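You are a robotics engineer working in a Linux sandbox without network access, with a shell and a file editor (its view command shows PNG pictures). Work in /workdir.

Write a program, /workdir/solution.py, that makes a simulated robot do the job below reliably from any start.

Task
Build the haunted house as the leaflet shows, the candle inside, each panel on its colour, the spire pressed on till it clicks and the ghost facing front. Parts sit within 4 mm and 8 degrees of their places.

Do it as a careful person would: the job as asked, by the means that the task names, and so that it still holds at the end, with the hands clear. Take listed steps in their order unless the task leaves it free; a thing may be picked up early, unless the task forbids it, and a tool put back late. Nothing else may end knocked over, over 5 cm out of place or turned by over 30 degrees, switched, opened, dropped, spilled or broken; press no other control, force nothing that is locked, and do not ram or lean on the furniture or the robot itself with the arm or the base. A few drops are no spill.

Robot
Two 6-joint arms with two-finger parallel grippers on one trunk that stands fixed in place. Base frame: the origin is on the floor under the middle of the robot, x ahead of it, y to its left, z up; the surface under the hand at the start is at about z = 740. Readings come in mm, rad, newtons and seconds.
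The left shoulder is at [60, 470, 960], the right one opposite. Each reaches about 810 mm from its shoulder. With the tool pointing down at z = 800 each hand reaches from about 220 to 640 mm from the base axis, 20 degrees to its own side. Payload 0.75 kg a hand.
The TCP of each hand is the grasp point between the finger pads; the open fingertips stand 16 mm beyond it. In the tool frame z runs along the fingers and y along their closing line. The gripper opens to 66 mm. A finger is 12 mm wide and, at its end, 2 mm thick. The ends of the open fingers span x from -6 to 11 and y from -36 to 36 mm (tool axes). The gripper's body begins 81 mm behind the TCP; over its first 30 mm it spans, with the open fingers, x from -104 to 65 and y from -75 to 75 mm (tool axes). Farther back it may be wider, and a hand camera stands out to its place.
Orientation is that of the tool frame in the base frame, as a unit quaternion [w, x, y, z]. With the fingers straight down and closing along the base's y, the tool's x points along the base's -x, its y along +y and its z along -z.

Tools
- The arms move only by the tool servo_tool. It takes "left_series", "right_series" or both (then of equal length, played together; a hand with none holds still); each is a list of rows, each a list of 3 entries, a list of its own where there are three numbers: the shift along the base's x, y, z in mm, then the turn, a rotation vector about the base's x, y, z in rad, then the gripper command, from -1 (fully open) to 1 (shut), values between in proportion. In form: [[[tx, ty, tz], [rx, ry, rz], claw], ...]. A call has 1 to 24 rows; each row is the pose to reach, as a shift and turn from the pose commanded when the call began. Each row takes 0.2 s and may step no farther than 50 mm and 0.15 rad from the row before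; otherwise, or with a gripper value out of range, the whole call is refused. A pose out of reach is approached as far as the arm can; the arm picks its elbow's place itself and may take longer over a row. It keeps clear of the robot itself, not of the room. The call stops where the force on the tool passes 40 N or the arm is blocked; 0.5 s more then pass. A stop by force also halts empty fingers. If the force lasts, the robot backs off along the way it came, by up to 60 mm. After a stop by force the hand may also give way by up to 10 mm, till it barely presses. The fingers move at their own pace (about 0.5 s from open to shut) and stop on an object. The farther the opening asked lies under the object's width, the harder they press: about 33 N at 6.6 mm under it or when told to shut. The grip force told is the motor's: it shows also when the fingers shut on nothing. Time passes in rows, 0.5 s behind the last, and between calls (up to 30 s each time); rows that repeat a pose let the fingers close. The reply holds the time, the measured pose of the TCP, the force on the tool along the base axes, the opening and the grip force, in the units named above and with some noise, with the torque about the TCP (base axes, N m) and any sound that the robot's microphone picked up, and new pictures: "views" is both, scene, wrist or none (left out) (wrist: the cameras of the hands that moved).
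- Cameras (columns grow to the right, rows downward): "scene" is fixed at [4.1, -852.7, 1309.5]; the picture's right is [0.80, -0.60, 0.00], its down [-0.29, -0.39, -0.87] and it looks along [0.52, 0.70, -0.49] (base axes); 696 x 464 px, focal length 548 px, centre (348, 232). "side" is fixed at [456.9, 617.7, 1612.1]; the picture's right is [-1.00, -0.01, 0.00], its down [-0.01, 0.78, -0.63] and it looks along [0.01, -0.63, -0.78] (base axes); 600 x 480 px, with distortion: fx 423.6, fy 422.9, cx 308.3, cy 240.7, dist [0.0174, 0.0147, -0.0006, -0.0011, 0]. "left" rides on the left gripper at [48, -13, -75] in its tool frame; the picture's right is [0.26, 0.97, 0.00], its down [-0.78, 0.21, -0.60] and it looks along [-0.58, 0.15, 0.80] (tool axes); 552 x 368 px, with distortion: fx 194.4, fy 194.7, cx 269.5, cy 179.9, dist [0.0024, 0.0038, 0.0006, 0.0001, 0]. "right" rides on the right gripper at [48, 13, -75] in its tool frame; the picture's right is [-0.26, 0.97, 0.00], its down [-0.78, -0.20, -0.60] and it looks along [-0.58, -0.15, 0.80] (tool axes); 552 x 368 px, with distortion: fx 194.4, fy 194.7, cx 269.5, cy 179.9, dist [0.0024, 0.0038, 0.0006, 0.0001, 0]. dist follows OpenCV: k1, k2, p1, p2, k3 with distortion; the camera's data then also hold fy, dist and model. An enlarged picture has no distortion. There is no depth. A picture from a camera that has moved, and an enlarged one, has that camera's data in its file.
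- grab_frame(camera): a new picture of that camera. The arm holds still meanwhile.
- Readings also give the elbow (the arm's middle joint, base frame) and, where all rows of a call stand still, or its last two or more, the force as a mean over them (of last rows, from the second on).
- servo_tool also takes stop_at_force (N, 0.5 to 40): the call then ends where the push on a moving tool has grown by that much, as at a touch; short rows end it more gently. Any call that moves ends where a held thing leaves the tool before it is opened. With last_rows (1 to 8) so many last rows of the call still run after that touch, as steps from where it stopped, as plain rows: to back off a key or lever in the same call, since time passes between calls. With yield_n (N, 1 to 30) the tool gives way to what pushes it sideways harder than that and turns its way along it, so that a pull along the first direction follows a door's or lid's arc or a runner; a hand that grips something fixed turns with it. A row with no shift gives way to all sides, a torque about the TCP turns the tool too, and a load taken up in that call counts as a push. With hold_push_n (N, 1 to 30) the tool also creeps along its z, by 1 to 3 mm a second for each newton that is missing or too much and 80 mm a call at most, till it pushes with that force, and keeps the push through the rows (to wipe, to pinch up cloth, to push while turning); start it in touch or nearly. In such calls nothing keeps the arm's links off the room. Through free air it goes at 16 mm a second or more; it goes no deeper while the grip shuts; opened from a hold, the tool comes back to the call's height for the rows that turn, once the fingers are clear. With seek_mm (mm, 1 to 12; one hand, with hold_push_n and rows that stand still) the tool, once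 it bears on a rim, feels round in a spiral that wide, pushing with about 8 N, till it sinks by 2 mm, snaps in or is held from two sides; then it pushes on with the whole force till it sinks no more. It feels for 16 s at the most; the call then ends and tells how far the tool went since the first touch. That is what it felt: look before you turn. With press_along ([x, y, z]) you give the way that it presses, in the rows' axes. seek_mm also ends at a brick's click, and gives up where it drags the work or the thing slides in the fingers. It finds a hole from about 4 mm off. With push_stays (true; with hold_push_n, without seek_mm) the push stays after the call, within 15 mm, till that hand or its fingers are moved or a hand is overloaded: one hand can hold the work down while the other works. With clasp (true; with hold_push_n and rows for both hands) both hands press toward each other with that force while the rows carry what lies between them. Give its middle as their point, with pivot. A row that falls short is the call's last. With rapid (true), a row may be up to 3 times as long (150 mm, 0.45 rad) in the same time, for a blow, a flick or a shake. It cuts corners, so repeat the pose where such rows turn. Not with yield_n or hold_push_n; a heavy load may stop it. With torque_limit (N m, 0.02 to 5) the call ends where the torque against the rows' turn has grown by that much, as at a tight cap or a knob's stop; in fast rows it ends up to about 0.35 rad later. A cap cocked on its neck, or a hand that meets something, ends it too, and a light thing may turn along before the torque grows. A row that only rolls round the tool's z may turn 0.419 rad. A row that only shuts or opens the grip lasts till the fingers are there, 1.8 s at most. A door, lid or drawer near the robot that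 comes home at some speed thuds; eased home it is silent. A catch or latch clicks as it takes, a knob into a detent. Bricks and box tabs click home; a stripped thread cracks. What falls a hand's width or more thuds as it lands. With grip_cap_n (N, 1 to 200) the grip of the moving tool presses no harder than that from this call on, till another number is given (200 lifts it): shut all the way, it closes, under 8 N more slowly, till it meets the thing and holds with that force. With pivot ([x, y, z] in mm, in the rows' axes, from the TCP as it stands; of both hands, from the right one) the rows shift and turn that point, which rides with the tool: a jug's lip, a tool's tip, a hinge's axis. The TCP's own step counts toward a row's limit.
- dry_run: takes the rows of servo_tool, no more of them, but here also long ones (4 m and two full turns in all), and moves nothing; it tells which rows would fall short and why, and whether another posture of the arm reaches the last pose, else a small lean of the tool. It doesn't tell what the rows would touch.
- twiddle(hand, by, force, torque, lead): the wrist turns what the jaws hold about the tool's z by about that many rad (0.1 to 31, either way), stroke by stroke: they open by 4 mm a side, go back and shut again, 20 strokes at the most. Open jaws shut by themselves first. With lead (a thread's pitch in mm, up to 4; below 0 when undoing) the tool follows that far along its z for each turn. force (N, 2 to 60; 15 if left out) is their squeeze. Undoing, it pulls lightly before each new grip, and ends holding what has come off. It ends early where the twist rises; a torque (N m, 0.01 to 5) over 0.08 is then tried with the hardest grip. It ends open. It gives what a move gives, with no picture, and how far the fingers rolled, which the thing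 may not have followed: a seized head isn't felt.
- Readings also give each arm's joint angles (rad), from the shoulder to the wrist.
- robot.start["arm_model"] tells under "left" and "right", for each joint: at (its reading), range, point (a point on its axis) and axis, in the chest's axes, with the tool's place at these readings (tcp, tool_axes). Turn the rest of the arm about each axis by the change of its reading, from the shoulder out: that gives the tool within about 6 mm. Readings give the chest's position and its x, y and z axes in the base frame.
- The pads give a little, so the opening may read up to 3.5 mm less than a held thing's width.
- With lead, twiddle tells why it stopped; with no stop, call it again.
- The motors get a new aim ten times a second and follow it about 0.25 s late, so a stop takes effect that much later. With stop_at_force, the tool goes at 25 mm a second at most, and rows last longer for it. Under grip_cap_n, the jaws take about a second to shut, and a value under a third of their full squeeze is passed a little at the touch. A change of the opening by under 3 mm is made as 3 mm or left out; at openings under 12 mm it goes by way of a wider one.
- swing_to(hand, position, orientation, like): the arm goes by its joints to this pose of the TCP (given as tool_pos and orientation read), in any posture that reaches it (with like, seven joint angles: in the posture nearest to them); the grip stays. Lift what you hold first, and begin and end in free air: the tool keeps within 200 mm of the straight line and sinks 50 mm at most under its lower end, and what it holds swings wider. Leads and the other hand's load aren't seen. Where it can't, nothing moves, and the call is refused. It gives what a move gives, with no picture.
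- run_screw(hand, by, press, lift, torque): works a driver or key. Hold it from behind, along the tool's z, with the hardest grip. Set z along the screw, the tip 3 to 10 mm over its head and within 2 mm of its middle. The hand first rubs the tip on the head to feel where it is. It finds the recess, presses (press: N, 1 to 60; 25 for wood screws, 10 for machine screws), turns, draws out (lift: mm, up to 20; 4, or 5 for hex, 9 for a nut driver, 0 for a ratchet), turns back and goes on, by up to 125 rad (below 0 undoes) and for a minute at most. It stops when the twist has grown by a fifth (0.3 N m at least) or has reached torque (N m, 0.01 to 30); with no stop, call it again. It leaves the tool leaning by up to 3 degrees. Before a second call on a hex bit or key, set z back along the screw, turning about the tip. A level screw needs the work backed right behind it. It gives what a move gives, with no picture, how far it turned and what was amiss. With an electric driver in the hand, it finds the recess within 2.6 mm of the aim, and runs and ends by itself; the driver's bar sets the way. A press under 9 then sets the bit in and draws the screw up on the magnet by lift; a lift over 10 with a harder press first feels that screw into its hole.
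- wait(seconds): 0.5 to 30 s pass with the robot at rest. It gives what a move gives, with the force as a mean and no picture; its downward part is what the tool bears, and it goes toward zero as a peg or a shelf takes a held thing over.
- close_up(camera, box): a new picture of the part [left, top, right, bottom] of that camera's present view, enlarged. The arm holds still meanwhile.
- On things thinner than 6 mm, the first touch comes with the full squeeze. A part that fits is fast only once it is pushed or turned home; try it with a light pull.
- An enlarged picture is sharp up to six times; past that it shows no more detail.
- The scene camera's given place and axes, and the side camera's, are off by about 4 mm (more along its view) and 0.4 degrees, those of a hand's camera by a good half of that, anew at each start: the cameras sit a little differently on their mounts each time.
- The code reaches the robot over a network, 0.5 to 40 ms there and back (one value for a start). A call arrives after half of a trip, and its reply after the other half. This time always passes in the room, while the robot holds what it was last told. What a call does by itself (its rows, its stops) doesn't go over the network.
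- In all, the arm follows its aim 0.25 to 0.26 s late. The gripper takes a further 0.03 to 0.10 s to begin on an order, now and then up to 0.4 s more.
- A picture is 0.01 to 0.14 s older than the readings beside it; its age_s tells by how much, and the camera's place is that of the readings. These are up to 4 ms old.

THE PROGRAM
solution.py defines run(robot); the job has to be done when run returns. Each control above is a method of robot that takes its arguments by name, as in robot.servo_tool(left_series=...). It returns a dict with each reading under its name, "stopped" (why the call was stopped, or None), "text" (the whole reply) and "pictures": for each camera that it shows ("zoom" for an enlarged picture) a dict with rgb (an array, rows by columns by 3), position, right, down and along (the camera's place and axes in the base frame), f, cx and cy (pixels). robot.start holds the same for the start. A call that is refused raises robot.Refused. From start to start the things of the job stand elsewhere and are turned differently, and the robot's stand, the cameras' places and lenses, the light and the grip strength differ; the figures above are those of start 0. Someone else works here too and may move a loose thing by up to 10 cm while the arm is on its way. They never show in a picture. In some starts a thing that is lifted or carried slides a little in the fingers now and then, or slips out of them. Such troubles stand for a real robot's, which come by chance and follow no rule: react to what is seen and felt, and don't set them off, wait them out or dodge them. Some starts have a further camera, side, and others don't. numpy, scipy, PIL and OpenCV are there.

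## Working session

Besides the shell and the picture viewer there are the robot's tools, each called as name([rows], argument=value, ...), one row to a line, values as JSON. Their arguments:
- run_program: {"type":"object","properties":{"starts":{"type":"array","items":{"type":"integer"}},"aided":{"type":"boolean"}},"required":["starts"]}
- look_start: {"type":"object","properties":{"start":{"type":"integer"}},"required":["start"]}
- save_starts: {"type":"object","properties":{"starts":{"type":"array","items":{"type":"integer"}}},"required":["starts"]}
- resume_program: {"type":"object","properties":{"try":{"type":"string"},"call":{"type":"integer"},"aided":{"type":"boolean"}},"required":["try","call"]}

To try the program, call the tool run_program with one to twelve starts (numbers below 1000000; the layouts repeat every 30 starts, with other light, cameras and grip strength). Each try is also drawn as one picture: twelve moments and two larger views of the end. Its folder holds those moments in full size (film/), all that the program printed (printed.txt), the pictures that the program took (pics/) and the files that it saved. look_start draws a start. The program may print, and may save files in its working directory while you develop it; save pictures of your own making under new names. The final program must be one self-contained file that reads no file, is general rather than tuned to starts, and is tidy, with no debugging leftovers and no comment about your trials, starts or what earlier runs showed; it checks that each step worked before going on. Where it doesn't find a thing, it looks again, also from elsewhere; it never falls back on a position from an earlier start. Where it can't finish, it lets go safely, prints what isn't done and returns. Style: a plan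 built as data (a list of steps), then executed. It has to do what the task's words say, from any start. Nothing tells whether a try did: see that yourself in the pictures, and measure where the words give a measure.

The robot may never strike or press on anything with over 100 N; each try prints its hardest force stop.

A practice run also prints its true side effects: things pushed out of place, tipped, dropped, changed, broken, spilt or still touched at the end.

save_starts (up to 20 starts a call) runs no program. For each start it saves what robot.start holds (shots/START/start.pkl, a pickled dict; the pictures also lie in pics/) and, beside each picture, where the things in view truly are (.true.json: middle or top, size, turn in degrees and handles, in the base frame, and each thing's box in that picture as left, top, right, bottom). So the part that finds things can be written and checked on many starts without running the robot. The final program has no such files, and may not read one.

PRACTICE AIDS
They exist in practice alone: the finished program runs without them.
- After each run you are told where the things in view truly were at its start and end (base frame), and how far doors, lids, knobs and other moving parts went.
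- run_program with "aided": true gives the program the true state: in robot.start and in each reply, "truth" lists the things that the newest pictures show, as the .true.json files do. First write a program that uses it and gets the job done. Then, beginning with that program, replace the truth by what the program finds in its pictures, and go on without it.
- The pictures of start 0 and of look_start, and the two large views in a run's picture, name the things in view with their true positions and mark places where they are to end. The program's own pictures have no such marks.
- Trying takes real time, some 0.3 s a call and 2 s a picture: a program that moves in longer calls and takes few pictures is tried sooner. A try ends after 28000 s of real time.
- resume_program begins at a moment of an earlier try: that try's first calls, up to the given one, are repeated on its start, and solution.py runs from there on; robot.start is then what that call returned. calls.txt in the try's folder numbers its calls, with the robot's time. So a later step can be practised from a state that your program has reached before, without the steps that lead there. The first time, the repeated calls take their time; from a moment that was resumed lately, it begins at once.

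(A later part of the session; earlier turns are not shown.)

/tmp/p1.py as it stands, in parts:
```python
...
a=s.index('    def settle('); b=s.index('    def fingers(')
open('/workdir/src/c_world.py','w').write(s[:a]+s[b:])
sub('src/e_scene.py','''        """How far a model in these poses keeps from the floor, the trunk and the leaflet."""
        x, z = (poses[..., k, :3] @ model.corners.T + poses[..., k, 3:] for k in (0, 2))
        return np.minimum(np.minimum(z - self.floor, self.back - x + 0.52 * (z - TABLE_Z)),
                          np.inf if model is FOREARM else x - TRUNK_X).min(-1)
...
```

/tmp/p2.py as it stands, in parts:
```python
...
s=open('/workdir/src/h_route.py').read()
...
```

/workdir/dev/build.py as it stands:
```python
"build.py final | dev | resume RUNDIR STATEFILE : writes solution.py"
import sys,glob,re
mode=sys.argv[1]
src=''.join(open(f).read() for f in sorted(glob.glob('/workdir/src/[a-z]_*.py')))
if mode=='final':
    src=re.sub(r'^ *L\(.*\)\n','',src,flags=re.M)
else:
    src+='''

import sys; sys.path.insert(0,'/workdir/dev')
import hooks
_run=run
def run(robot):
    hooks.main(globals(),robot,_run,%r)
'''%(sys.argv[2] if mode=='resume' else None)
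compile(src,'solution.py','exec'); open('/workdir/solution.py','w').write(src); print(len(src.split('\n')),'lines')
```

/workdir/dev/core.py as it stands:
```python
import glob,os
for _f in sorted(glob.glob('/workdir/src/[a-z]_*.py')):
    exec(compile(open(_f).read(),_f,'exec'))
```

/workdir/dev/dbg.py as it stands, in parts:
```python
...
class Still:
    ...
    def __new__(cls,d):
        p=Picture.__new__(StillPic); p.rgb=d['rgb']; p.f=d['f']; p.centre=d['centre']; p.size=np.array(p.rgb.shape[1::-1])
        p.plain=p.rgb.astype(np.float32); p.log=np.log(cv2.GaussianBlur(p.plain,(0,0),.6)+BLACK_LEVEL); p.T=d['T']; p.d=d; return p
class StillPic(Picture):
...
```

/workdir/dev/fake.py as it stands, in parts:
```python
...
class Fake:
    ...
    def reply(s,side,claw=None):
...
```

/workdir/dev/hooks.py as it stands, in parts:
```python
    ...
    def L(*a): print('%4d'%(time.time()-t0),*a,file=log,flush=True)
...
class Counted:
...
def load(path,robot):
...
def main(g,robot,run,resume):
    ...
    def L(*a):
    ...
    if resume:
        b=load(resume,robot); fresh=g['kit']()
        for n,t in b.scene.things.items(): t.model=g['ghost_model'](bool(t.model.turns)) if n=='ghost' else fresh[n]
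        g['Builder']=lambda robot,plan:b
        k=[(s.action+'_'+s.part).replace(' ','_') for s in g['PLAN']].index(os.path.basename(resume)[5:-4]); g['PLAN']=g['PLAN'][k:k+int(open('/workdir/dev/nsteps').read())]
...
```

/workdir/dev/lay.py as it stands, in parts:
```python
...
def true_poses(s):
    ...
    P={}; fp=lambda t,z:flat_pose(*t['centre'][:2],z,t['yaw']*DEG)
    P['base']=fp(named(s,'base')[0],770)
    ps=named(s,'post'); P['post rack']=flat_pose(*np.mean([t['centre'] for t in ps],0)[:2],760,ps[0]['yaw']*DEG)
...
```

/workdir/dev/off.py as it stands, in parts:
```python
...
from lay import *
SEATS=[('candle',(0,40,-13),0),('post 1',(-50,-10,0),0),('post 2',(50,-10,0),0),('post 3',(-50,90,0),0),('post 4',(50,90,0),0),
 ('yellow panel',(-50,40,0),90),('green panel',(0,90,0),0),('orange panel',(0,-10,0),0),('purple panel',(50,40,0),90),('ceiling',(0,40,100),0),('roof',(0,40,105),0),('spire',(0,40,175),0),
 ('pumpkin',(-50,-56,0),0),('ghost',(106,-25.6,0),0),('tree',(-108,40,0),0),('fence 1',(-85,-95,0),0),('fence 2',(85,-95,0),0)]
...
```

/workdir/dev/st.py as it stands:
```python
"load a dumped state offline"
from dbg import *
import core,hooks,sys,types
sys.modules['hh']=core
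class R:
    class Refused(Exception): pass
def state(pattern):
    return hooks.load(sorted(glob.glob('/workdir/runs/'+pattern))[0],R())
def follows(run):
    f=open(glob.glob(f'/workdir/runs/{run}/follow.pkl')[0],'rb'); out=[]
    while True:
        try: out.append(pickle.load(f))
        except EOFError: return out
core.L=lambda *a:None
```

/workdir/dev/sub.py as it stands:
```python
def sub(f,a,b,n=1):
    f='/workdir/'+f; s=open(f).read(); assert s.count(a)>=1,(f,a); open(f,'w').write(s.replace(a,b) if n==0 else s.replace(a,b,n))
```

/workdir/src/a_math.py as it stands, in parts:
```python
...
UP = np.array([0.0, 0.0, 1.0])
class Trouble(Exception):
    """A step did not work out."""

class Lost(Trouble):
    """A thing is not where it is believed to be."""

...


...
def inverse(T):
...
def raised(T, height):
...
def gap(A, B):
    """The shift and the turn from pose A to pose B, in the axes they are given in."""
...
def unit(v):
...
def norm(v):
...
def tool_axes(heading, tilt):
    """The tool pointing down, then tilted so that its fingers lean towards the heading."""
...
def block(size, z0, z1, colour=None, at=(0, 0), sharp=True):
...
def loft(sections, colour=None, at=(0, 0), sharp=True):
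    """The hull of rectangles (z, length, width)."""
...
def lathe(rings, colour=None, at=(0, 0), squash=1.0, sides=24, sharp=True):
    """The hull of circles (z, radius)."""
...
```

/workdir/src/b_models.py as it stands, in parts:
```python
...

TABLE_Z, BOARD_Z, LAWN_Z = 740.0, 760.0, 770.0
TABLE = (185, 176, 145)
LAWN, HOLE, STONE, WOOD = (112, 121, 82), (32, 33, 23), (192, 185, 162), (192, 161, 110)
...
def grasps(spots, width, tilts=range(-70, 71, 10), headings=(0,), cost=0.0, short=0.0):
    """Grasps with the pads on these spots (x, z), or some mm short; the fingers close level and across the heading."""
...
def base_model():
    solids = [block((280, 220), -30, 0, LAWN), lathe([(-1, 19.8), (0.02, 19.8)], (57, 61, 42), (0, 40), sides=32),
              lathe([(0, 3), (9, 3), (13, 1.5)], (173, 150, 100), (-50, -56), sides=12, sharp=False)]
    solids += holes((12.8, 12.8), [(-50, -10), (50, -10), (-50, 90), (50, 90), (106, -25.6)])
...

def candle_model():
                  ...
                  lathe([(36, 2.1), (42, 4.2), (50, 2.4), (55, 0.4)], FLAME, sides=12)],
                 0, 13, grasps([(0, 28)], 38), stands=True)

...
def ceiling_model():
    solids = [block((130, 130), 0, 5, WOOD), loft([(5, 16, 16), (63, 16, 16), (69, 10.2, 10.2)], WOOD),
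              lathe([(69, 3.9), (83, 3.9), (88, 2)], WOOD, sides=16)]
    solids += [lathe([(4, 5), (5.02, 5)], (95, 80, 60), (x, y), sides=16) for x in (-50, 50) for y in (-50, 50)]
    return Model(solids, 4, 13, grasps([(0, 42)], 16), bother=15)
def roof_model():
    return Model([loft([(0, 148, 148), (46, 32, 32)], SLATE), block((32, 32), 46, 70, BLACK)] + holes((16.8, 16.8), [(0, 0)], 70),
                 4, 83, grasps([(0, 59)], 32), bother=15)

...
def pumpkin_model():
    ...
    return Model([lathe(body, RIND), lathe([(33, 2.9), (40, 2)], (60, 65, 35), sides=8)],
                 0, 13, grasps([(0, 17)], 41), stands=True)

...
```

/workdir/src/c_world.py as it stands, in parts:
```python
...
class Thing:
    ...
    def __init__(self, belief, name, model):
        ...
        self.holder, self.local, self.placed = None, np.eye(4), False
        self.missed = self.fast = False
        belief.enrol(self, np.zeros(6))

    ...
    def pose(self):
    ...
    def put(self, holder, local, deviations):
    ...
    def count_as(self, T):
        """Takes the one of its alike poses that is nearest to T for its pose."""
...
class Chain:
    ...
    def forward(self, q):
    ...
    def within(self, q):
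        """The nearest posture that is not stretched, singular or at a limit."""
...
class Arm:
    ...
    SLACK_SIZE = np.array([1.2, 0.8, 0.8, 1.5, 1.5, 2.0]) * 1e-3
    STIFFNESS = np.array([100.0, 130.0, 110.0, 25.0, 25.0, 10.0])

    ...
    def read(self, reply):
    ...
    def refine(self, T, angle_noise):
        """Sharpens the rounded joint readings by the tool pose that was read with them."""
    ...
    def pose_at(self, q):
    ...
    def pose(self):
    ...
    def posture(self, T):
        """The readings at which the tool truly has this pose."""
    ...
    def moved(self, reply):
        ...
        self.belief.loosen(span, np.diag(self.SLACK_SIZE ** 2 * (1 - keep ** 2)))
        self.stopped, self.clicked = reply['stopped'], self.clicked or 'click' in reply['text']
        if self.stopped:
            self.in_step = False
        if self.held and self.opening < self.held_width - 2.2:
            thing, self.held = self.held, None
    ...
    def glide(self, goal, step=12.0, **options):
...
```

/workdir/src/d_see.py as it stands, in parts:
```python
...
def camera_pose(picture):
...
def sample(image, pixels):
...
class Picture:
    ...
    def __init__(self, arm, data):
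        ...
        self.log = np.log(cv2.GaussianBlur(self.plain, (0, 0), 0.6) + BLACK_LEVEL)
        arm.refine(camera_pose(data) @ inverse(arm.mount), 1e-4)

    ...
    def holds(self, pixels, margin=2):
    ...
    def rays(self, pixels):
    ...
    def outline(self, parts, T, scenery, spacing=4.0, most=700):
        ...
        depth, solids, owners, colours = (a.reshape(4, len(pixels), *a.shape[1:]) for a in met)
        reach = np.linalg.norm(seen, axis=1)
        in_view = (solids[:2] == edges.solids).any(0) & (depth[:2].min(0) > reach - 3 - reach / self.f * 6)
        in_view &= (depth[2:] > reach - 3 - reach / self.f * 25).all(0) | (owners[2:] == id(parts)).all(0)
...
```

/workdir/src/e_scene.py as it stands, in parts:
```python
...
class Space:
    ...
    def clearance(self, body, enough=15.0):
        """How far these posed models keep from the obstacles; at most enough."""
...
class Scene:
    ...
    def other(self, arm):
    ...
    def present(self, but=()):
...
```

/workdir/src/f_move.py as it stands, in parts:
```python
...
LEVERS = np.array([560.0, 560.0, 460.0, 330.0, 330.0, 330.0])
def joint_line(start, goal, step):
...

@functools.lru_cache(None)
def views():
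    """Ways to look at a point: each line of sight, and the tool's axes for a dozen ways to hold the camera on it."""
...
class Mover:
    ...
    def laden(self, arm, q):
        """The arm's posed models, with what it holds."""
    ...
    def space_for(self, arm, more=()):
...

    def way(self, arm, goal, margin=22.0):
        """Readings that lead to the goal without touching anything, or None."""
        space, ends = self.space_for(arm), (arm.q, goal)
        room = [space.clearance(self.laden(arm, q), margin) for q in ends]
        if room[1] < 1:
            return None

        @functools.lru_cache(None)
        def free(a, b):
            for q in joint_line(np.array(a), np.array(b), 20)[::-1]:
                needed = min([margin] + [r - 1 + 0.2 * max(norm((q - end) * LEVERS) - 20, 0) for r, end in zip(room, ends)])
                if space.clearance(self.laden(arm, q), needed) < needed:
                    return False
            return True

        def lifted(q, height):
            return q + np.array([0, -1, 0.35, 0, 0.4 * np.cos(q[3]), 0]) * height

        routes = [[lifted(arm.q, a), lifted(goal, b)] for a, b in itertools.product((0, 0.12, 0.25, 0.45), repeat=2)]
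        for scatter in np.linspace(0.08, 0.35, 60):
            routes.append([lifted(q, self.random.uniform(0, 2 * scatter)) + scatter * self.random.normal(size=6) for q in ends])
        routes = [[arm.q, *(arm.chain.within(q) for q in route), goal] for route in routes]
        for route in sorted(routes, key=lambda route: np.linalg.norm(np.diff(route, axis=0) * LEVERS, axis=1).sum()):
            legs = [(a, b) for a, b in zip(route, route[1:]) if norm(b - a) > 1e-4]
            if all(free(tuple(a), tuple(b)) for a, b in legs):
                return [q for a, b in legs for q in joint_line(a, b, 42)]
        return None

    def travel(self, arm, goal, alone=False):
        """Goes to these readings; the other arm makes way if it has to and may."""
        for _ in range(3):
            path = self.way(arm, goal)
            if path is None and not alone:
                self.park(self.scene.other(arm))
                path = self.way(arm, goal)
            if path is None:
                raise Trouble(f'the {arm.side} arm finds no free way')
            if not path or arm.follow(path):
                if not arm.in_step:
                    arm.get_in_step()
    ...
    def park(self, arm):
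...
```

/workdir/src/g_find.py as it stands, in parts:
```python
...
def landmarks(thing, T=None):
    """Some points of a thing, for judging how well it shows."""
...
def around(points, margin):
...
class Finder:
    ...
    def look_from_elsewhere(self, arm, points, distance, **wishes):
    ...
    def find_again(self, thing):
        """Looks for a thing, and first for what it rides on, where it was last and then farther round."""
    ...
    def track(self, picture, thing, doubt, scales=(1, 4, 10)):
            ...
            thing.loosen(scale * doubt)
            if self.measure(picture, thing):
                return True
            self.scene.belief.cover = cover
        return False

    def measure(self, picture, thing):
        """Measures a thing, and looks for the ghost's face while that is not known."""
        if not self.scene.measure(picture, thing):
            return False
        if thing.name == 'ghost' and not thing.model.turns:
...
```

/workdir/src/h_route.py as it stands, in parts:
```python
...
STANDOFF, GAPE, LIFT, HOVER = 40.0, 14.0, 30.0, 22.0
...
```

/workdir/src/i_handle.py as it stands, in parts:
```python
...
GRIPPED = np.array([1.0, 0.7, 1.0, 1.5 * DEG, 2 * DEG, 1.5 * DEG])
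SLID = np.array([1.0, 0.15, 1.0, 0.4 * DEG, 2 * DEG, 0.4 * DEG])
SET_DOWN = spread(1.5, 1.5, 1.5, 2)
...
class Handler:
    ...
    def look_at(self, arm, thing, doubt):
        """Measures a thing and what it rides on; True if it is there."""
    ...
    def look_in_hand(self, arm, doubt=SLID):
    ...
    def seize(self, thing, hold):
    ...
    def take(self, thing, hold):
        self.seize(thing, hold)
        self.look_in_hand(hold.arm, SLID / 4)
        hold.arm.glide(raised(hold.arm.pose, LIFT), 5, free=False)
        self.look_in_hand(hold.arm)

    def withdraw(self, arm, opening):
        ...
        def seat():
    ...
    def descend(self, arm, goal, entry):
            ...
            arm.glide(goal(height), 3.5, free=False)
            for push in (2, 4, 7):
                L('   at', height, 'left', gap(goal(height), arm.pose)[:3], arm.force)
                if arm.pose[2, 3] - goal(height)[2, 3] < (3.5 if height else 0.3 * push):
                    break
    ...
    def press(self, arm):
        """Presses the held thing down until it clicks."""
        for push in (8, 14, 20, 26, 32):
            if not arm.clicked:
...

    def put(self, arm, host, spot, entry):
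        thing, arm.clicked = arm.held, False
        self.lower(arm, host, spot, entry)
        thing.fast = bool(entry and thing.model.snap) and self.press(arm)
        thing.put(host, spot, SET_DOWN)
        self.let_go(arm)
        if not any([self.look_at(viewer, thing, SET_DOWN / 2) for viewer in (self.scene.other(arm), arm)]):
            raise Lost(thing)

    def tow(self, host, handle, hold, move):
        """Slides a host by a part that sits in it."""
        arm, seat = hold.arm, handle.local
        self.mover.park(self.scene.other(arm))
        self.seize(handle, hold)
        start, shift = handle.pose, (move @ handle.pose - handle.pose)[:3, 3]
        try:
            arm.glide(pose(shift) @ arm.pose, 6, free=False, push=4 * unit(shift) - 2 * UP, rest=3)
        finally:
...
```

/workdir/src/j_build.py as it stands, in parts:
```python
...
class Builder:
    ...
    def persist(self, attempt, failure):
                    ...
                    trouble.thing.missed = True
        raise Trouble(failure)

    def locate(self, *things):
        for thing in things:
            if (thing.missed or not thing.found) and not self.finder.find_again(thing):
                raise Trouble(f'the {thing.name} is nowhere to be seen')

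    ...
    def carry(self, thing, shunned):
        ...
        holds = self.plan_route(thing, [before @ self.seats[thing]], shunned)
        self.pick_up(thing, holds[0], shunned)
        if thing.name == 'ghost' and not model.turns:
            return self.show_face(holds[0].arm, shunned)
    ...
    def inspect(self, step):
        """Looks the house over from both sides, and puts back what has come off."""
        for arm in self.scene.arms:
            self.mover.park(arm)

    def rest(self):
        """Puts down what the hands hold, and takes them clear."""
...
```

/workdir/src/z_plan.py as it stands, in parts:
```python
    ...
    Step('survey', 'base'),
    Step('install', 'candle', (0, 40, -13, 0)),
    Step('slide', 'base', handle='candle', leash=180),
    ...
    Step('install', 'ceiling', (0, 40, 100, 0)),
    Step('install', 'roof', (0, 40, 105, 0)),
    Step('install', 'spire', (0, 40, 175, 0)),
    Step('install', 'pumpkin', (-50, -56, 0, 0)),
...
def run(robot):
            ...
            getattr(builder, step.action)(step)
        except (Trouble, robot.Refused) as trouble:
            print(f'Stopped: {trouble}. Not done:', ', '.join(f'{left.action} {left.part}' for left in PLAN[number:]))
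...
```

View /workdir/v/a.png

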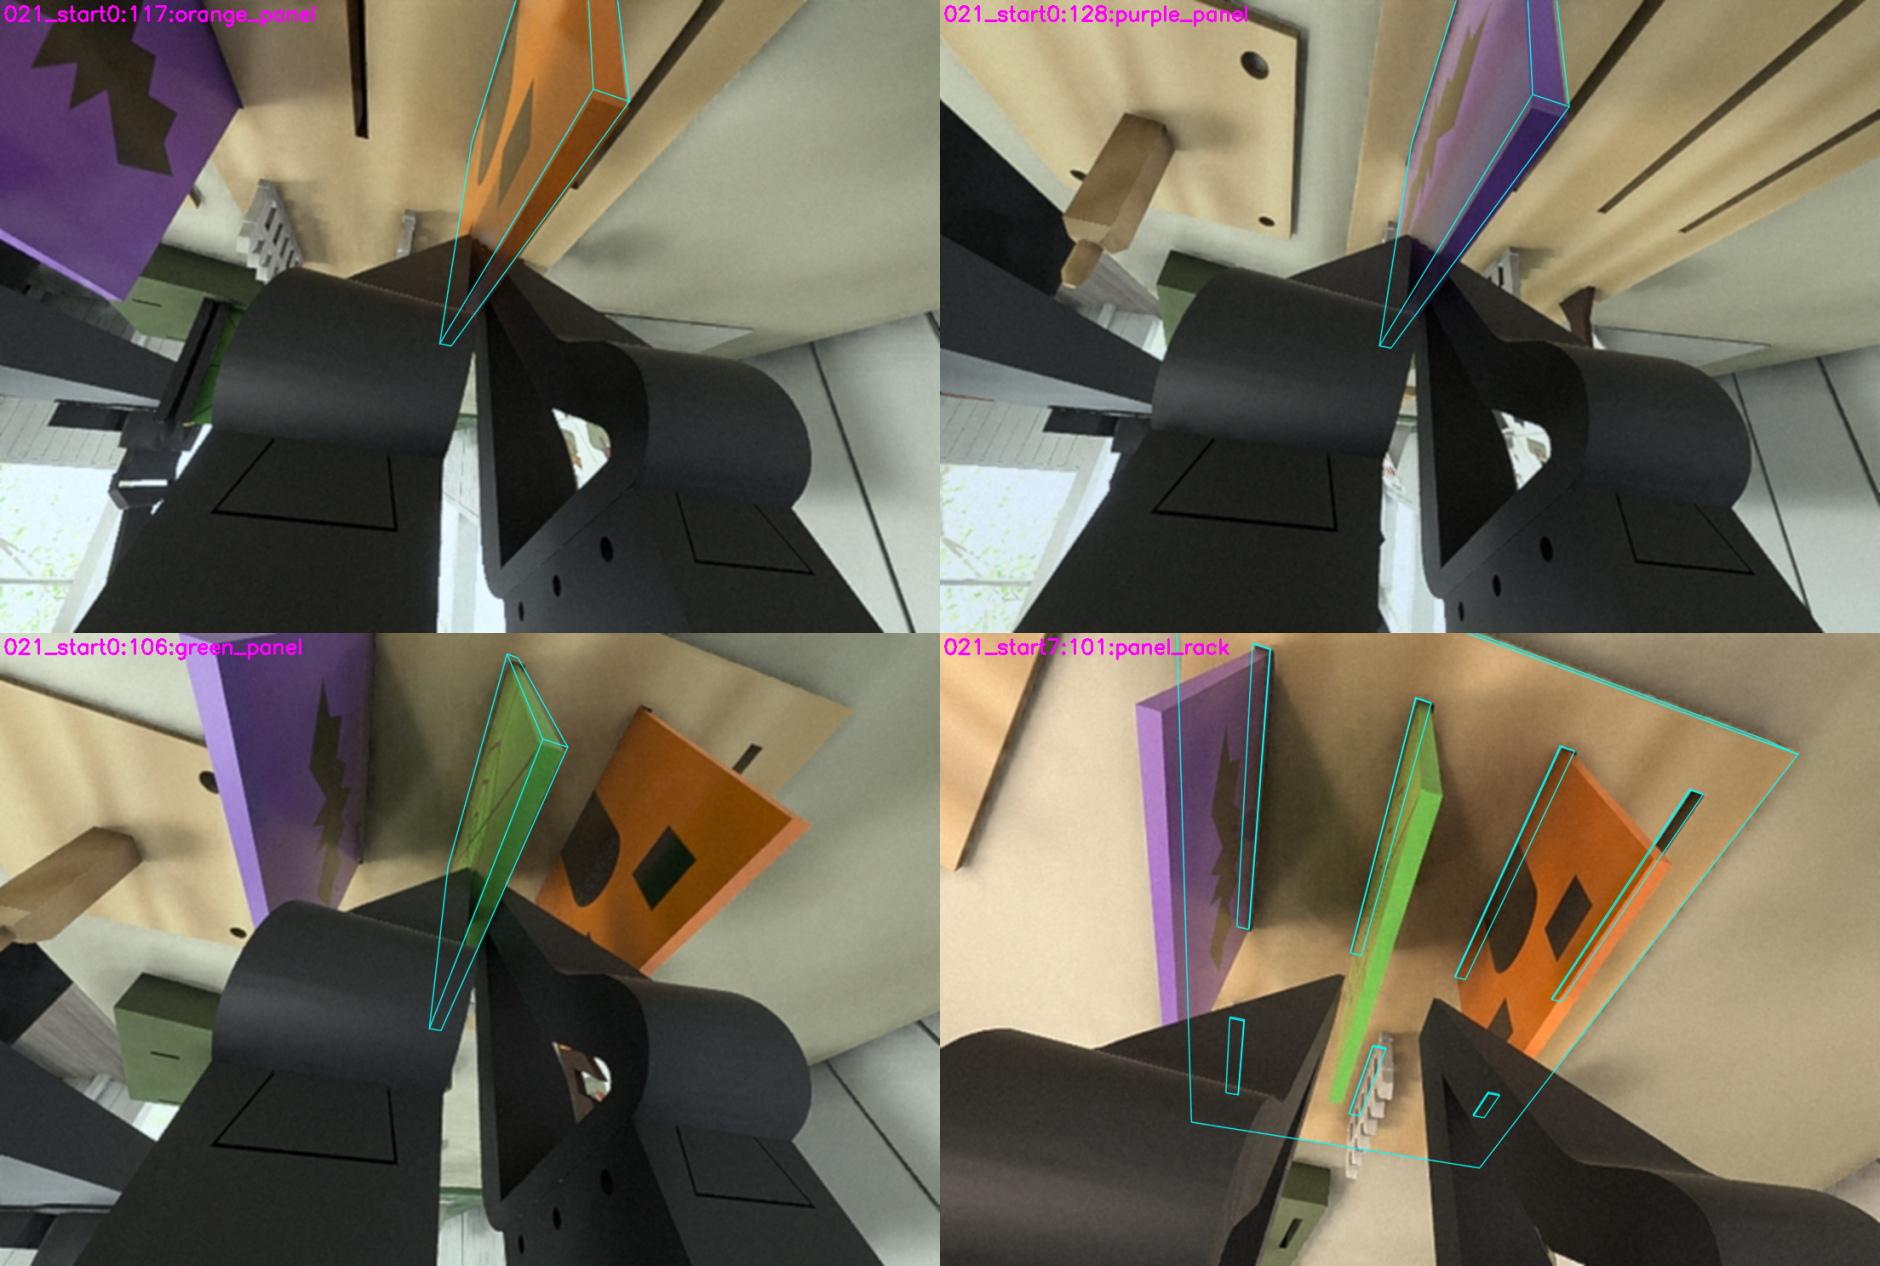

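```bash
cd /workdir && cat > /tmp/p3.py <<'E'
import sys; sys.path.insert(0,'/workdir/dev')
from sub import sub
sub('src/b_models.py','740.0, 760.0, 770.0','740.0, 760.0, 772.0')
sub('src/b_models.py','block((280, 220), -30, 0, LAWN)','block((280, 220), -32, 0, LAWN)')
sub('src/b_models.py','[(0, 3), (9, 3), (13, 1.5)]','[(0, 3), (7, 3), (11, 1.5)]')
sub('src/b_models.py','''0, 13, grasps([(0, 28)], 38)''','''0, 14, grasps([(0, 28)], 38)''')
sub('src/b_models.py','''0, 13, grasps([(0, 17)], 41)''','''0, 12, grasps([(0, 17)], 41)''')
sub('src/b_models.py','''block((130, 130), 0, 5, WOOD), loft([(5, 16, 16)''','''block((130, 130), 0, 6, WOOD), loft([(6, 16, 16)''')
sub('src/b_models.py','''lathe([(4, 5), (5.02, 5)]''','''lathe([(5, 5), (6.02, 5)]''')
sub('src/b_models.py','''4, 83, grasps([(0, 59)], 32)''','''4, 82, grasps([(0, 59)], 32)''')
sub('src/z_plan.py','(0, 40, -13, 0)','(0, 40, -14, 0)')
sub('src/z_plan.py','(0, 40, 105, 0)','(0, 40, 106, 0)')
sub('src/z_plan.py','(0, 40, 175, 0)','(0, 40, 176, 0)')
sub('dev/off.py','(0,40,-13)','(0,40,-14)'); sub('dev/off.py','(0,40,105)','(0,40,106)'); sub('dev/off.py','(0,40,175)','(0,40,176)')
sub('dev/lay.py',"[0],770)","[0],772)")
sub('src/c_world.py','[100.0, 130.0, 110.0, 25.0, 25.0, 10.0]','[210.0, 220.0, 300.0, 68.0, 70.0, 25.0]')
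sub('src/c_world.py','''        self.stopped, self.clicked = reply['stopped'], self.clicked or 'click' in reply['text']
        if self.stopped:
            self.in_step = False
''','''        self.stopped = reply['stopped']
        self.clicked |= any(sound in reply['text'] for sound in ('snap', 'click'))
        if self.stopped:
            self.command, self.in_step = self.chain.forward(self.q), False
''')
# unknown background
sub('src/d_see.py','''        reach = np.linalg.norm(seen, axis=1)
        in_view =''','''        ground = self.pose[:3, 3] + self.rays(pixels) @ self.pose[:3, :3].T * depth[2:, :, None]
        unknown = (solids[2:] == 0) & ((np.abs(ground[..., 0] - 460) > 190) | (np.abs(ground[..., 1]) > 600))
        beyond = sample(self.soft, pixels + np.array([-6.0, 6.0])[:, None, None] * normals) - self.arm.balance
        for k in (0, 2):
            colours[k:k + 2] = np.where((unknown & (solids[k:k + 2] == 0))[..., None], beyond, colours[k:k + 2])
        reach = np.linalg.norm(seen, axis=1)
        in_view =''')
sub('src/d_see.py','''        arm.refine(camera_pose(data)''','''        self.soft = cv2.blur(self.log, (5, 5))
        arm.refine(camera_pose(data)''')
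sub('dev/dbg.py',"p.T=d['T']","p.soft=cv2.blur(p.log,(5,5)); p.T=d['T']")
# strict wide fits
sub('src/e_scene.py','''    def measure(self, picture, thing):
        """Fits a thing in a picture and, if it fits where it is believed to be, takes the result in."""
        fit = self.fit(picture, thing)
        if fit.sound and fit.surprise < 30:''','''    def measure(self, picture, thing, strict=False):
        """Fits a thing in a picture and, if it fits where it is believed to be, takes the result in."""
        fit = self.fit(picture, thing)
        if fit.sound and fit.surprise < 30 and fit.share > 0.8 * strict:''')
sub('src/g_find.py','''            if self.measure(picture, thing):
                return True
            self.scene.belief.cover = cover''','''            if self.measure(picture, thing, strict=scale > 1):
                return True
            self.scene.belief.cover = cover''')
sub('src/g_find.py','''    def measure(self, picture, thing):''','''    def measure(self, picture, thing, strict=False):''')
sub('src/g_find.py','''        if not self.scene.measure(picture, thing):
            return False''','''        if not self.scene.measure(picture, thing, strict):
            return False''')
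# lift, press
sub('src/i_handle.py','''        self.seize(thing, hold)
        self.look_in_hand(hold.arm, SLID / 4)
        hold.arm.glide(raised(hold.arm.pose, LIFT), 5, free=False)
        self.look_in_hand(hold.arm)
''','''        """Lifts a thing, or leaves it where it is if it sticks."""
        arm, thing.home = hold.arm, (thing.holder, thing.local)
        self.seize(thing, hold)
        start = arm.pose
        arm.glide(raised(start, LIFT), 5, free=False)
        L('lifted', gap(start, arm.pose)[:3], arm.force)
        if arm.pose[2, 3] < start[2, 3] + LIFT - 8:
            arm.glide(start, 5, free=False)
            thing.put(*thing.home, SET_DOWN)
            self.let_go(arm)
            raise Lost(thing)
        self.look_in_hand(arm)
''')
sub('src/i_handle.py','for push in (2, 4, 7):','for push in (3, 6, 10):')
sub('src/i_handle.py','else 0.3 * push):','else 0.2 * push + arm.held.model.snap):')
sub('src/i_handle.py','for push in (8, 14, 20, 26, 32):','for push in range(12, 31, 3):')
sub('src/i_handle.py','push=4 * unit(shift) - 2 * UP','push=6 * unit(shift) - 2 * UP')
sub('src/i_handle.py','''        thing.fast = bool(entry and thing.model.snap) and self.press(arm)
        thing.put(host, spot, SET_DOWN)
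        self.let_go(arm)
        if not any([self.look_at(viewer, thing, SET_DOWN / 2) for viewer in (self.scene.other(arm), arm)]):
            raise Lost(thing)
''','''        thing.fast = bool(entry and thing.model.snap) and self.press(arm)
        self.leave(arm, host, spot)

    def leave(self, arm, host, spot):
        """Lets go of the held thing, and sees whether it stays on its spot."""
        thing = arm.held
        thing.put(host, spot, SET_DOWN)
        self.let_go(arm)
        if not any([self.look_at(viewer, thing, 0 * SET_DOWN) for viewer in (self.scene.other(arm), arm)]):
            raise Lost(thing)
''')
sub('src/c_world.py','''        self.missed = self.fast = False
''','''        self.home, self.missed, self.fast = None, False, False
''')
sub('src/a_math.py','''class Lost(Trouble):''','''class Stuck(Exception):
    """The job cannot go on."""


class Lost(Trouble):''')
sub('src/j_build.py','''        raise Trouble(failure)''','''        raise Stuck(failure)''')
sub('src/j_build.py','''            if (thing.missed or not thing.found) and not self.finder.find_again(thing):
                raise Trouble(''','''            if (thing.missed or not thing.found) and not (self.finder.find_again(thing) or self.finder.find_again(thing)):
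                raise Stuck(''')
sub('src/z_plan.py','except (Trouble, robot.Refused) as trouble','except (Stuck, Trouble, robot.Refused) as trouble')
E
python /tmp/p3.py; python dev/build.py dev; ls runs/021_start0/state runs/021_start7/state runs/021_start8/state | grep spire; grep -n "snap" runs/021_start0/calls.txt | head -3; grep -i -o ".\{40\}snap.\{40\}" -r start0/*.txt 2>/dev/null | head
```

```text
2358 lines
0486_install_spire.pkl
0515_install_spire.pkl
0495_install_spire.pkl
```

```bash
cd /workdir && python - <<'E'
import sys; sys.path.insert(0,'/workdir/dev')
from sub import sub
sub('dev/hooks.py','''        b=load(resume,robot);''','''        import glob
        off=lambda f:sum(np.abs(a.q-np.array(robot.start[a.side+'_joint angles'])[[0,1,3,4,5,6]]).sum() for a in load(f,robot).scene.arms)
        resume=min([f for p in resume.split(',') for f in glob.glob('/workdir/runs/'+p)],key=off); L0('resume',resume,off(resume))
        b=load(resume,robot);''')
sub('dev/hooks.py','''        g['Builder']=lambda''','''        for t in b.scene.things.values(): t.__dict__.setdefault('home',None)
        b.seats={b.scene.things[s.part]:g['flat_pose'](*s.seat[:3],s.seat[3]*g['DEG']) for s in g['PLAN'] if s.seat}
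        g['Builder']=lambda''')
E
python dev/build.py resume '021_start*/state/*install_spire.pkl'
```

```text
2358 lines
```

resume_program(try="021_start0", call=486)

```text
start 0: the program ran to its end; ended at 1117 s after 225 calls; force stops 0; side effects: none; picture: runs/022_start0/film.png
truly, at the start (base frame, mm): haunted house base middle [445.0, -40.0, 761.0], turned -25.0 degrees; battery candle middle [304.0, 161.0, 767.0], turned -84.0 degrees; corner post middle [587.0, -282.0, 810.0], turned -89.0 degrees; corner post middle [588.0, -340.0, 810.0], turned -89.0 degrees; corner post middle [590.0, -398.0, 810.0], turned -89.0 degrees; corner post middle [591.0, -456.0, 810.0], turned -89.0 degrees; door panel middle [546.0, 362.0, 795.0], turned -91.0 degrees; bat panel middle [450.0, 364.0, 795.0], turned -91.0 degrees; cat panel middle [594.0, 362.0, 795.0], turned -91.0 degrees; web panel middle [498.0, 363.0, 795.0], turned -91.0 degrees; ceiling plate middle [331.0, 291.0, 784.0], turned -96.0 degrees; house roof middle [353.0, -418.0, 775.0], turned 167.0 degrees; bare tree middle [595.0, 238.0, 811.0], turned -91.0 degrees; little ghost middle [579.0, -542.0, 773.0], turned -34.0 degrees; picket fence middle [451.0, 240.0, 773.0], turned -91.0 degrees; picket fence middle [523.0, 239.0, 773.0], turned -91.0 degrees
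truly, at the end (base frame, mm): haunted house base middle [387.0, 17.0, 761.0], turned -19.0 degrees; battery candle middle [400.0, 55.0, 785.0], turned -34.0 degrees; corner post middle [337.0, 23.0, 822.0], turned -19.0 degrees; corner post middle [432.0, -9.0, 822.0], turned -19.0 degrees; corner post middle [370.0, 118.0, 822.0], turned 70.0 degrees; corner post middle [464.0, 85.0, 822.0], turned -109.0 degrees; door panel middle [384.0, 6.0, 821.0], turned -19.0 degrees; bat panel middle [449.0, 38.0, 821.0], turned -109.0 degrees; cat panel middle [353.0, 70.0, 821.0], turned -109.0 degrees; web panel middle [417.0, 102.0, 821.0], turned -19.0 degrees; ceiling plate middle [401.0, 54.0, 916.0], turned -20.0 degrees; house roof middle [401.0, 54.0, 913.0], turned -19.0 degrees; bare tree middle [298.0, 90.0, 823.0], turned -19.0 degrees; little ghost middle [480.0, -42.0, 792.0], turned -21.0 degrees; picket fence middle [276.0, -45.0, 785.0], turned -19.0 degrees; picket fence middle [436.0, -101.0, 785.0], turned -19.0 degrees
the left arm finds no free way; trying again
the left arm finds no free way; trying again
the left arm finds no free way; trying again
The haunted house is built.
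time 675 cpu 39
```

```bash
cd /workdir && grep -h "=====\|PLACED\|TROUBLE\|route\|tow\|STOP\|SOUND\|press\|grip\|lifted\| at " runs/022_start0/log.txt | cut -c1-150
```

```text
   0 ===== install spire 486 cpu 1
   1 route spire 3.5 ['right']
  24 grip 21.3 [ 0.4  0.  -0.5 -0.  -0.1 -0. ]
  28 lifted [ 0.8 -0.7 31.5] [ 4.1  2.8 -2.6]
  62    at 0 left [-0.1 -0.3  2.1] [0.3 1.  3.1]
  69   SOUND heard: snap
  69 press 12 [406.   52.9 967.6] [-1.7 -3.8 16.1] True
  80 PLACED spire [ 0.6  0.  -0.  -0.1 -0.1 -0. ]
  80 ===== install pumpkin 515 cpu 3
  81 route pumpkin 3.0 ['right']
 116 grip 39.5 [ 0.9 -0.   0.5  0.  -0.1 -0. ]
 120 lifted [ 0.5  0.2 30.9] [ 2.8  0.1 -2.4]
 149    at 0 left [ 0.6 -0.1  0.1] [-4.8 -4.1  3. ]
 159 PLACED pumpkin [-0.4  0.2  0.1  0.7 -0.   0.1]
 159 ===== install ghost 546 cpu 6
 159 route ghost 0.4 ['right']
 185 grip 27.6 [-1.3 -0.   0.  -0.  -0.   0. ]
 189 lifted [-0.6  0.9 30. ] [ 4.3 -1.3 -2.9]
 238    at 0 left [-0.  -0.3  1. ] [1.3 1.7 1.6]
 240    at 0 left [ 0.4  0.4 -0.6] [-7.1 -4.5  6.6]
 250 PLACED ghost [-0.2  0.3  0.4 -0.2 -0.2 -0.1]
 250 ===== install tree 585 cpu 8
 251 route tree 0.3 ['left']
 279 grip 5.2 [-0.2  0.  -0.1 -0.   0.   0. ]
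 283 lifted [ 0.2 -0.8 31.1] [ 0.1 -0.1 -2.2]
 309 TROUBLE the left arm finds no free way
 309 route tree 0.2 ['left']
 337 TROUBLE the left arm finds no free way
 337 route tree 0.2 ['left']
 369 TROUBLE the left arm finds no free way
 369 route tree 0.2 ['left']
 422    at 0 left [ 0.6 -1.1  1. ] [ 0.5 -0.1  3.9]
 425    at 0 left [ 0.6 -0.9  0.8] [-0.4  0.1  8.7]
 438 PLACED tree [ 0.2 -0.  -0.2 -0.   0.  -0.2]
 438 ===== install fence 1 623 cpu 30
 438 route fence 1 0.7 ['left']
 463 grip 5.2 [ 0.7 -0.  -0.7  0.  -0.   0. ]
 467 lifted [ 1.4 -1.  30.3] [-0.3  0.3 -2.2]
 509    at 0 left [-0.  -0.5  0.9] [-0.2 -0.3  8.6]
 512    at 0 left [ 0.1 -0.6  0.9] [-1.   1.7  7.1]
 522 PLACED fence 1 [ 0.1  0.9 -1.1  1.  -0.5  0.4]
 522 ===== install fence 2 655 cpu 34
 522 route fence 2 4.9 ['left', 'right']
 553 grip 5.2 [ 0.3 -0.  -1.1 -0.   0.2 -0. ]
 556 lifted [ 0.6 -0.8 31.1] [ 3.9  0.4 -2.6]
 593 grip 5.2 [ 0.7  0.  -1.1  0.   0.  -0. ]
 650    at 0 left [-0.1  0.3  0.8] [1.  0.4 4.5]
 653    at 0 left [0.3 0.3 0.3] [-3.5 -3.1 11.6]
 663 PLACED fence 2 [-0.1 -0.6 -0.7 -1.4  0.1  0.1]
 663 ===== inspect base 705 cpu 38
```

View /workdir/runs/022_start0/film.png

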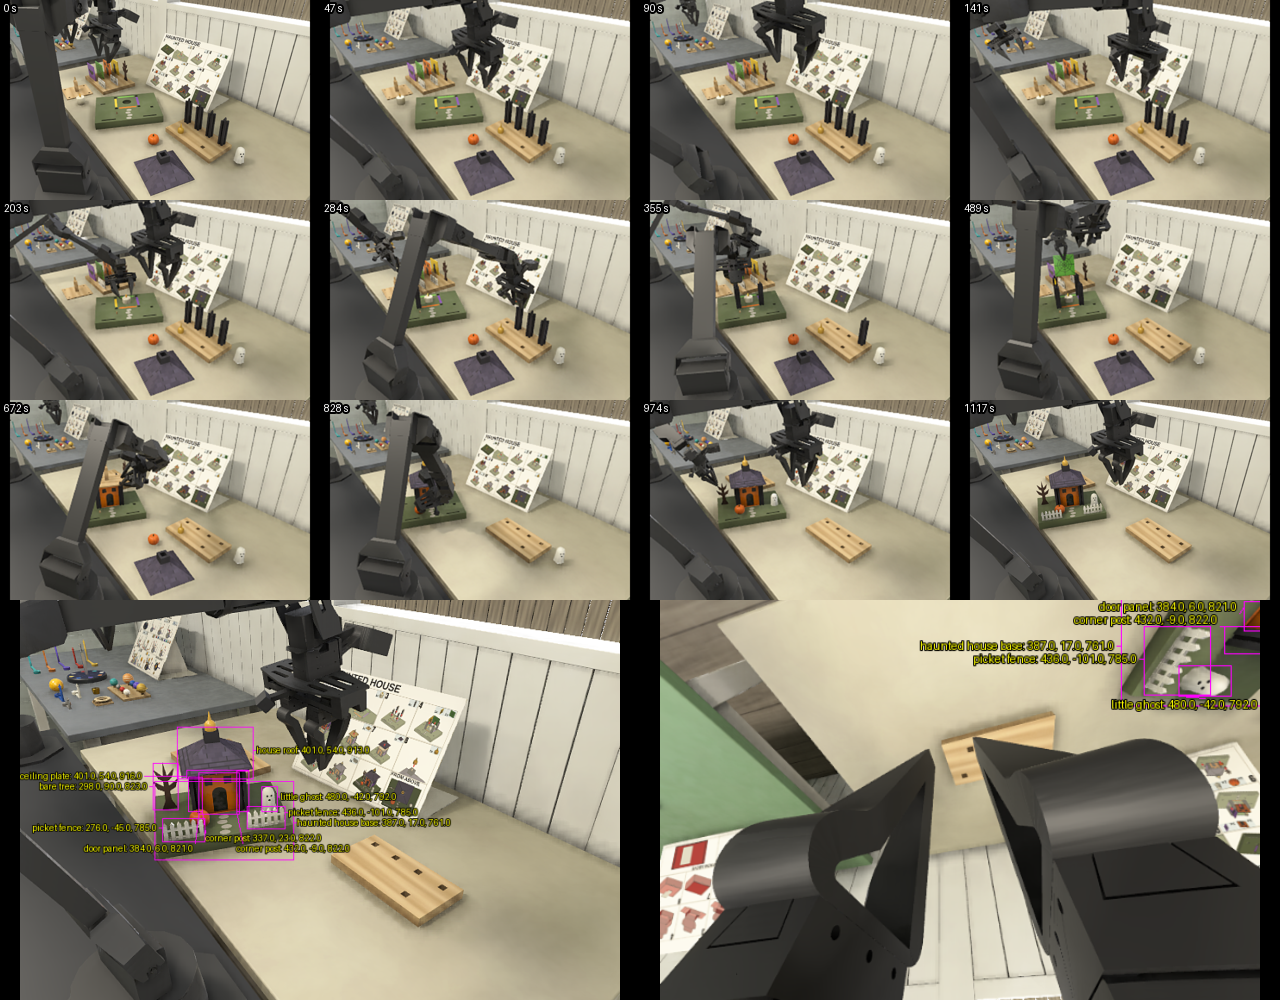

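```bash
cd /workdir && cat > /tmp/p4.py <<'E'
s=open('/workdir/src/f_move.py').read()
a=s.index('    def way('); b=s.index('    def travel(')
s=s[:a]+'''    def way(self, arm, goal, margin=22.0):
        """Readings that lead to the goal without touching anything, closer together near obstacles; or None."""
        space, ends = self.space_for(arm), (arm.q, goal)
        room = [space.clearance(self.laden(arm, q), margin) for q in ends]
        if room[1] < 1:
            return None

        @functools.lru_cache(None)
        def free(a, b):
            for q in joint_line(np.array(a), np.array(b), 20)[::-1]:
                needed = min([margin] + [r - 1 + 0.14 * max(norm((q - end) * LEVERS) - 30, 0) for r, end in zip(room, ends)])
                if space.clearance(self.laden(arm, q), needed) < needed:
                    return False
            return True

        def leaving(q):
            """Ways out of an end: as it is, lifted, or out along a line and then somewhere."""
            T = arm.pose_at(q)
            for height in (0, 0.12, 0.25, 0.45):
                yield [q, arm.chain.within(q + height * lift(q))]
            for scatter in np.linspace(0.03, 0.35, 24):
                shift = 70 * unit(UP - self.random.random() * T[:3, 2] + 0.6 * self.random.normal(size=3))
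                out = arm.chain.within(arm.posture(pose(shift) @ T))
                yield [q, out, arm.chain.within(out + self.random.uniform(0, 2 * scatter) * lift(q) + scatter * self.random.normal(size=6))]

        def legs(route):
            return [(tuple(a), tuple(b)) for a, b in zip(route, route[1:]) if norm(b - a) > 1e-4]

        routes = [first + last[::-1] for first, last in itertools.product(*map(leaving, ends))]
        crossings = 0
        for route in sorted(routes, key=lambda route: np.linalg.norm(np.diff(route, axis=0) * LEVERS, axis=1).sum()):
            if all(free(*leg) for leg in legs(route[:2]) + legs(route[-2:])) and crossings < 150:
                crossings += 1
                if all(free(*leg) for leg in sorted(legs(route), key=lambda leg: norm(np.subtract(*leg) * LEVERS))):
                    path = [q for leg in legs(route) for q in joint_line(*map(np.array, leg), 21)]
                    return [q for k, q in enumerate(path, 1 - len(path)) if k % 2 == 0 or space.clearance(self.laden(arm, q), 30) < 30]
        return None

'''+s[b:]
s=s.replace('''@functools.lru_cache(None)
def views():''','''def lift(q):
    """A change of the joints that raises the hand."""
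    return np.array([0, -1, 0.35, 0, 0.4 * np.cos(q[3]), 0])


@functools.lru_cache(None)
def views():''')
open('/workdir/src/f_move.py','w').write(s)
E
python /tmp/p4.py; cd dev; cat > t38.py <<'E'
from st import *
b=state('022_start0/state/*install_tree*'); sc=b.scene; t=sc.things['tree']; H,c=b.router.route(t,[b.base.pose@b.seats[t]]); h=H[0]; a=h.arm
t.count_as(h.start); a.q=a.posture(raised(t.pose@h.grasp.pose,30)); t.put(a,inverse(h.grasp.pose),GRIPPED); a.held=t; a.opening=5
o=sc.other(a); o.q=o.posture(pose((330, o.flank * 430, 1080), tool_axes(0, 0.15)))
for k in range(5):
    t0=time.time(); w=b.mover.way(a,a.posture(raised(h.end,35)@h.grasp.pose)); print(w and len(w),time.time()-t0)
sp=b.mover.space_for(a); print([round(sp.clearance(b.mover.laden(a,q),60)) for q in w])
E
python t38.py
```

```text
47 1.5227937698364258
53 1.8963243961334229
54 1.978804588317871
48 0.9957873821258545
46 0.9920914173126221
[24, 30, 43, 41, 40, 39, 44, 49, 53, 58, 53, 54, 60, 60, 60, 60, 60, 59, 60, 60, 60, 60, 60, 60, 60, 60, 60, 60, 60, 60, 60, 60, 60, 60, 58, 39, 35, 24, 22, 16, 15, 20, 17, 15, 8, 5]
```

```bash
cd /workdir && cat > /tmp/p5.py <<'E'
import sys; sys.path.insert(0,'/workdir/dev')
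from sub import sub
sub('src/j_build.py','''        self.pick_up(thing, holds[0], shunned)
        if thing.name == 'ghost' and not model.turns:''','''        if model.snap and thing.holder is self.base and norm(thing.local[:3, 3] - self.seats[thing][:3, 3]) < 2 * model.snap:
            return self.handler.press_again(thing, holds[0])
        self.pick_up(thing, holds[0], shunned)
        if thing.name == 'ghost' and not model.turns:''')
sub('src/i_handle.py','''    def put(self, arm''','''    def press_again(self, thing, hold):
        host, spot, hold.arm.clicked = thing.holder, thing.local, False
        self.seize(thing, hold)
        thing.fast = self.press(hold.arm)
        self.leave(hold.arm, host, spot)

    def put(self, arm''')
sub('src/j_build.py','''        for arm in self.scene.arms:
            self.mover.park(arm)

''','''        points, seen = np.concatenate([landmarks(part) for part in self.seats]), {}
        for arm in self.scene.arms:
            self.mover.park(self.scene.other(arm))
            for slope in (25, 50):
                if self.finder.look_from_elsewhere(arm, points, 330, slope=slope, through=self.scene.present()):
                    picture = self.scene.picture(arm, around(points, 20))
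                    self.finder.track(picture, self.base, NUDGED)
                    for part in self.seats:
                        fit = self.scene.fit(picture, part)
                        if fit.edges and len(fit.edges) > 30:
                            seen[part] = max(seen.get(part, 0), fit.share)
        L('INSPECT', {part.name: round(float(share), 2) for part, share in seen.items()})

''')
E
python /tmp/p5.py; python dev/build.py dev
```

```text
2391 lines
```

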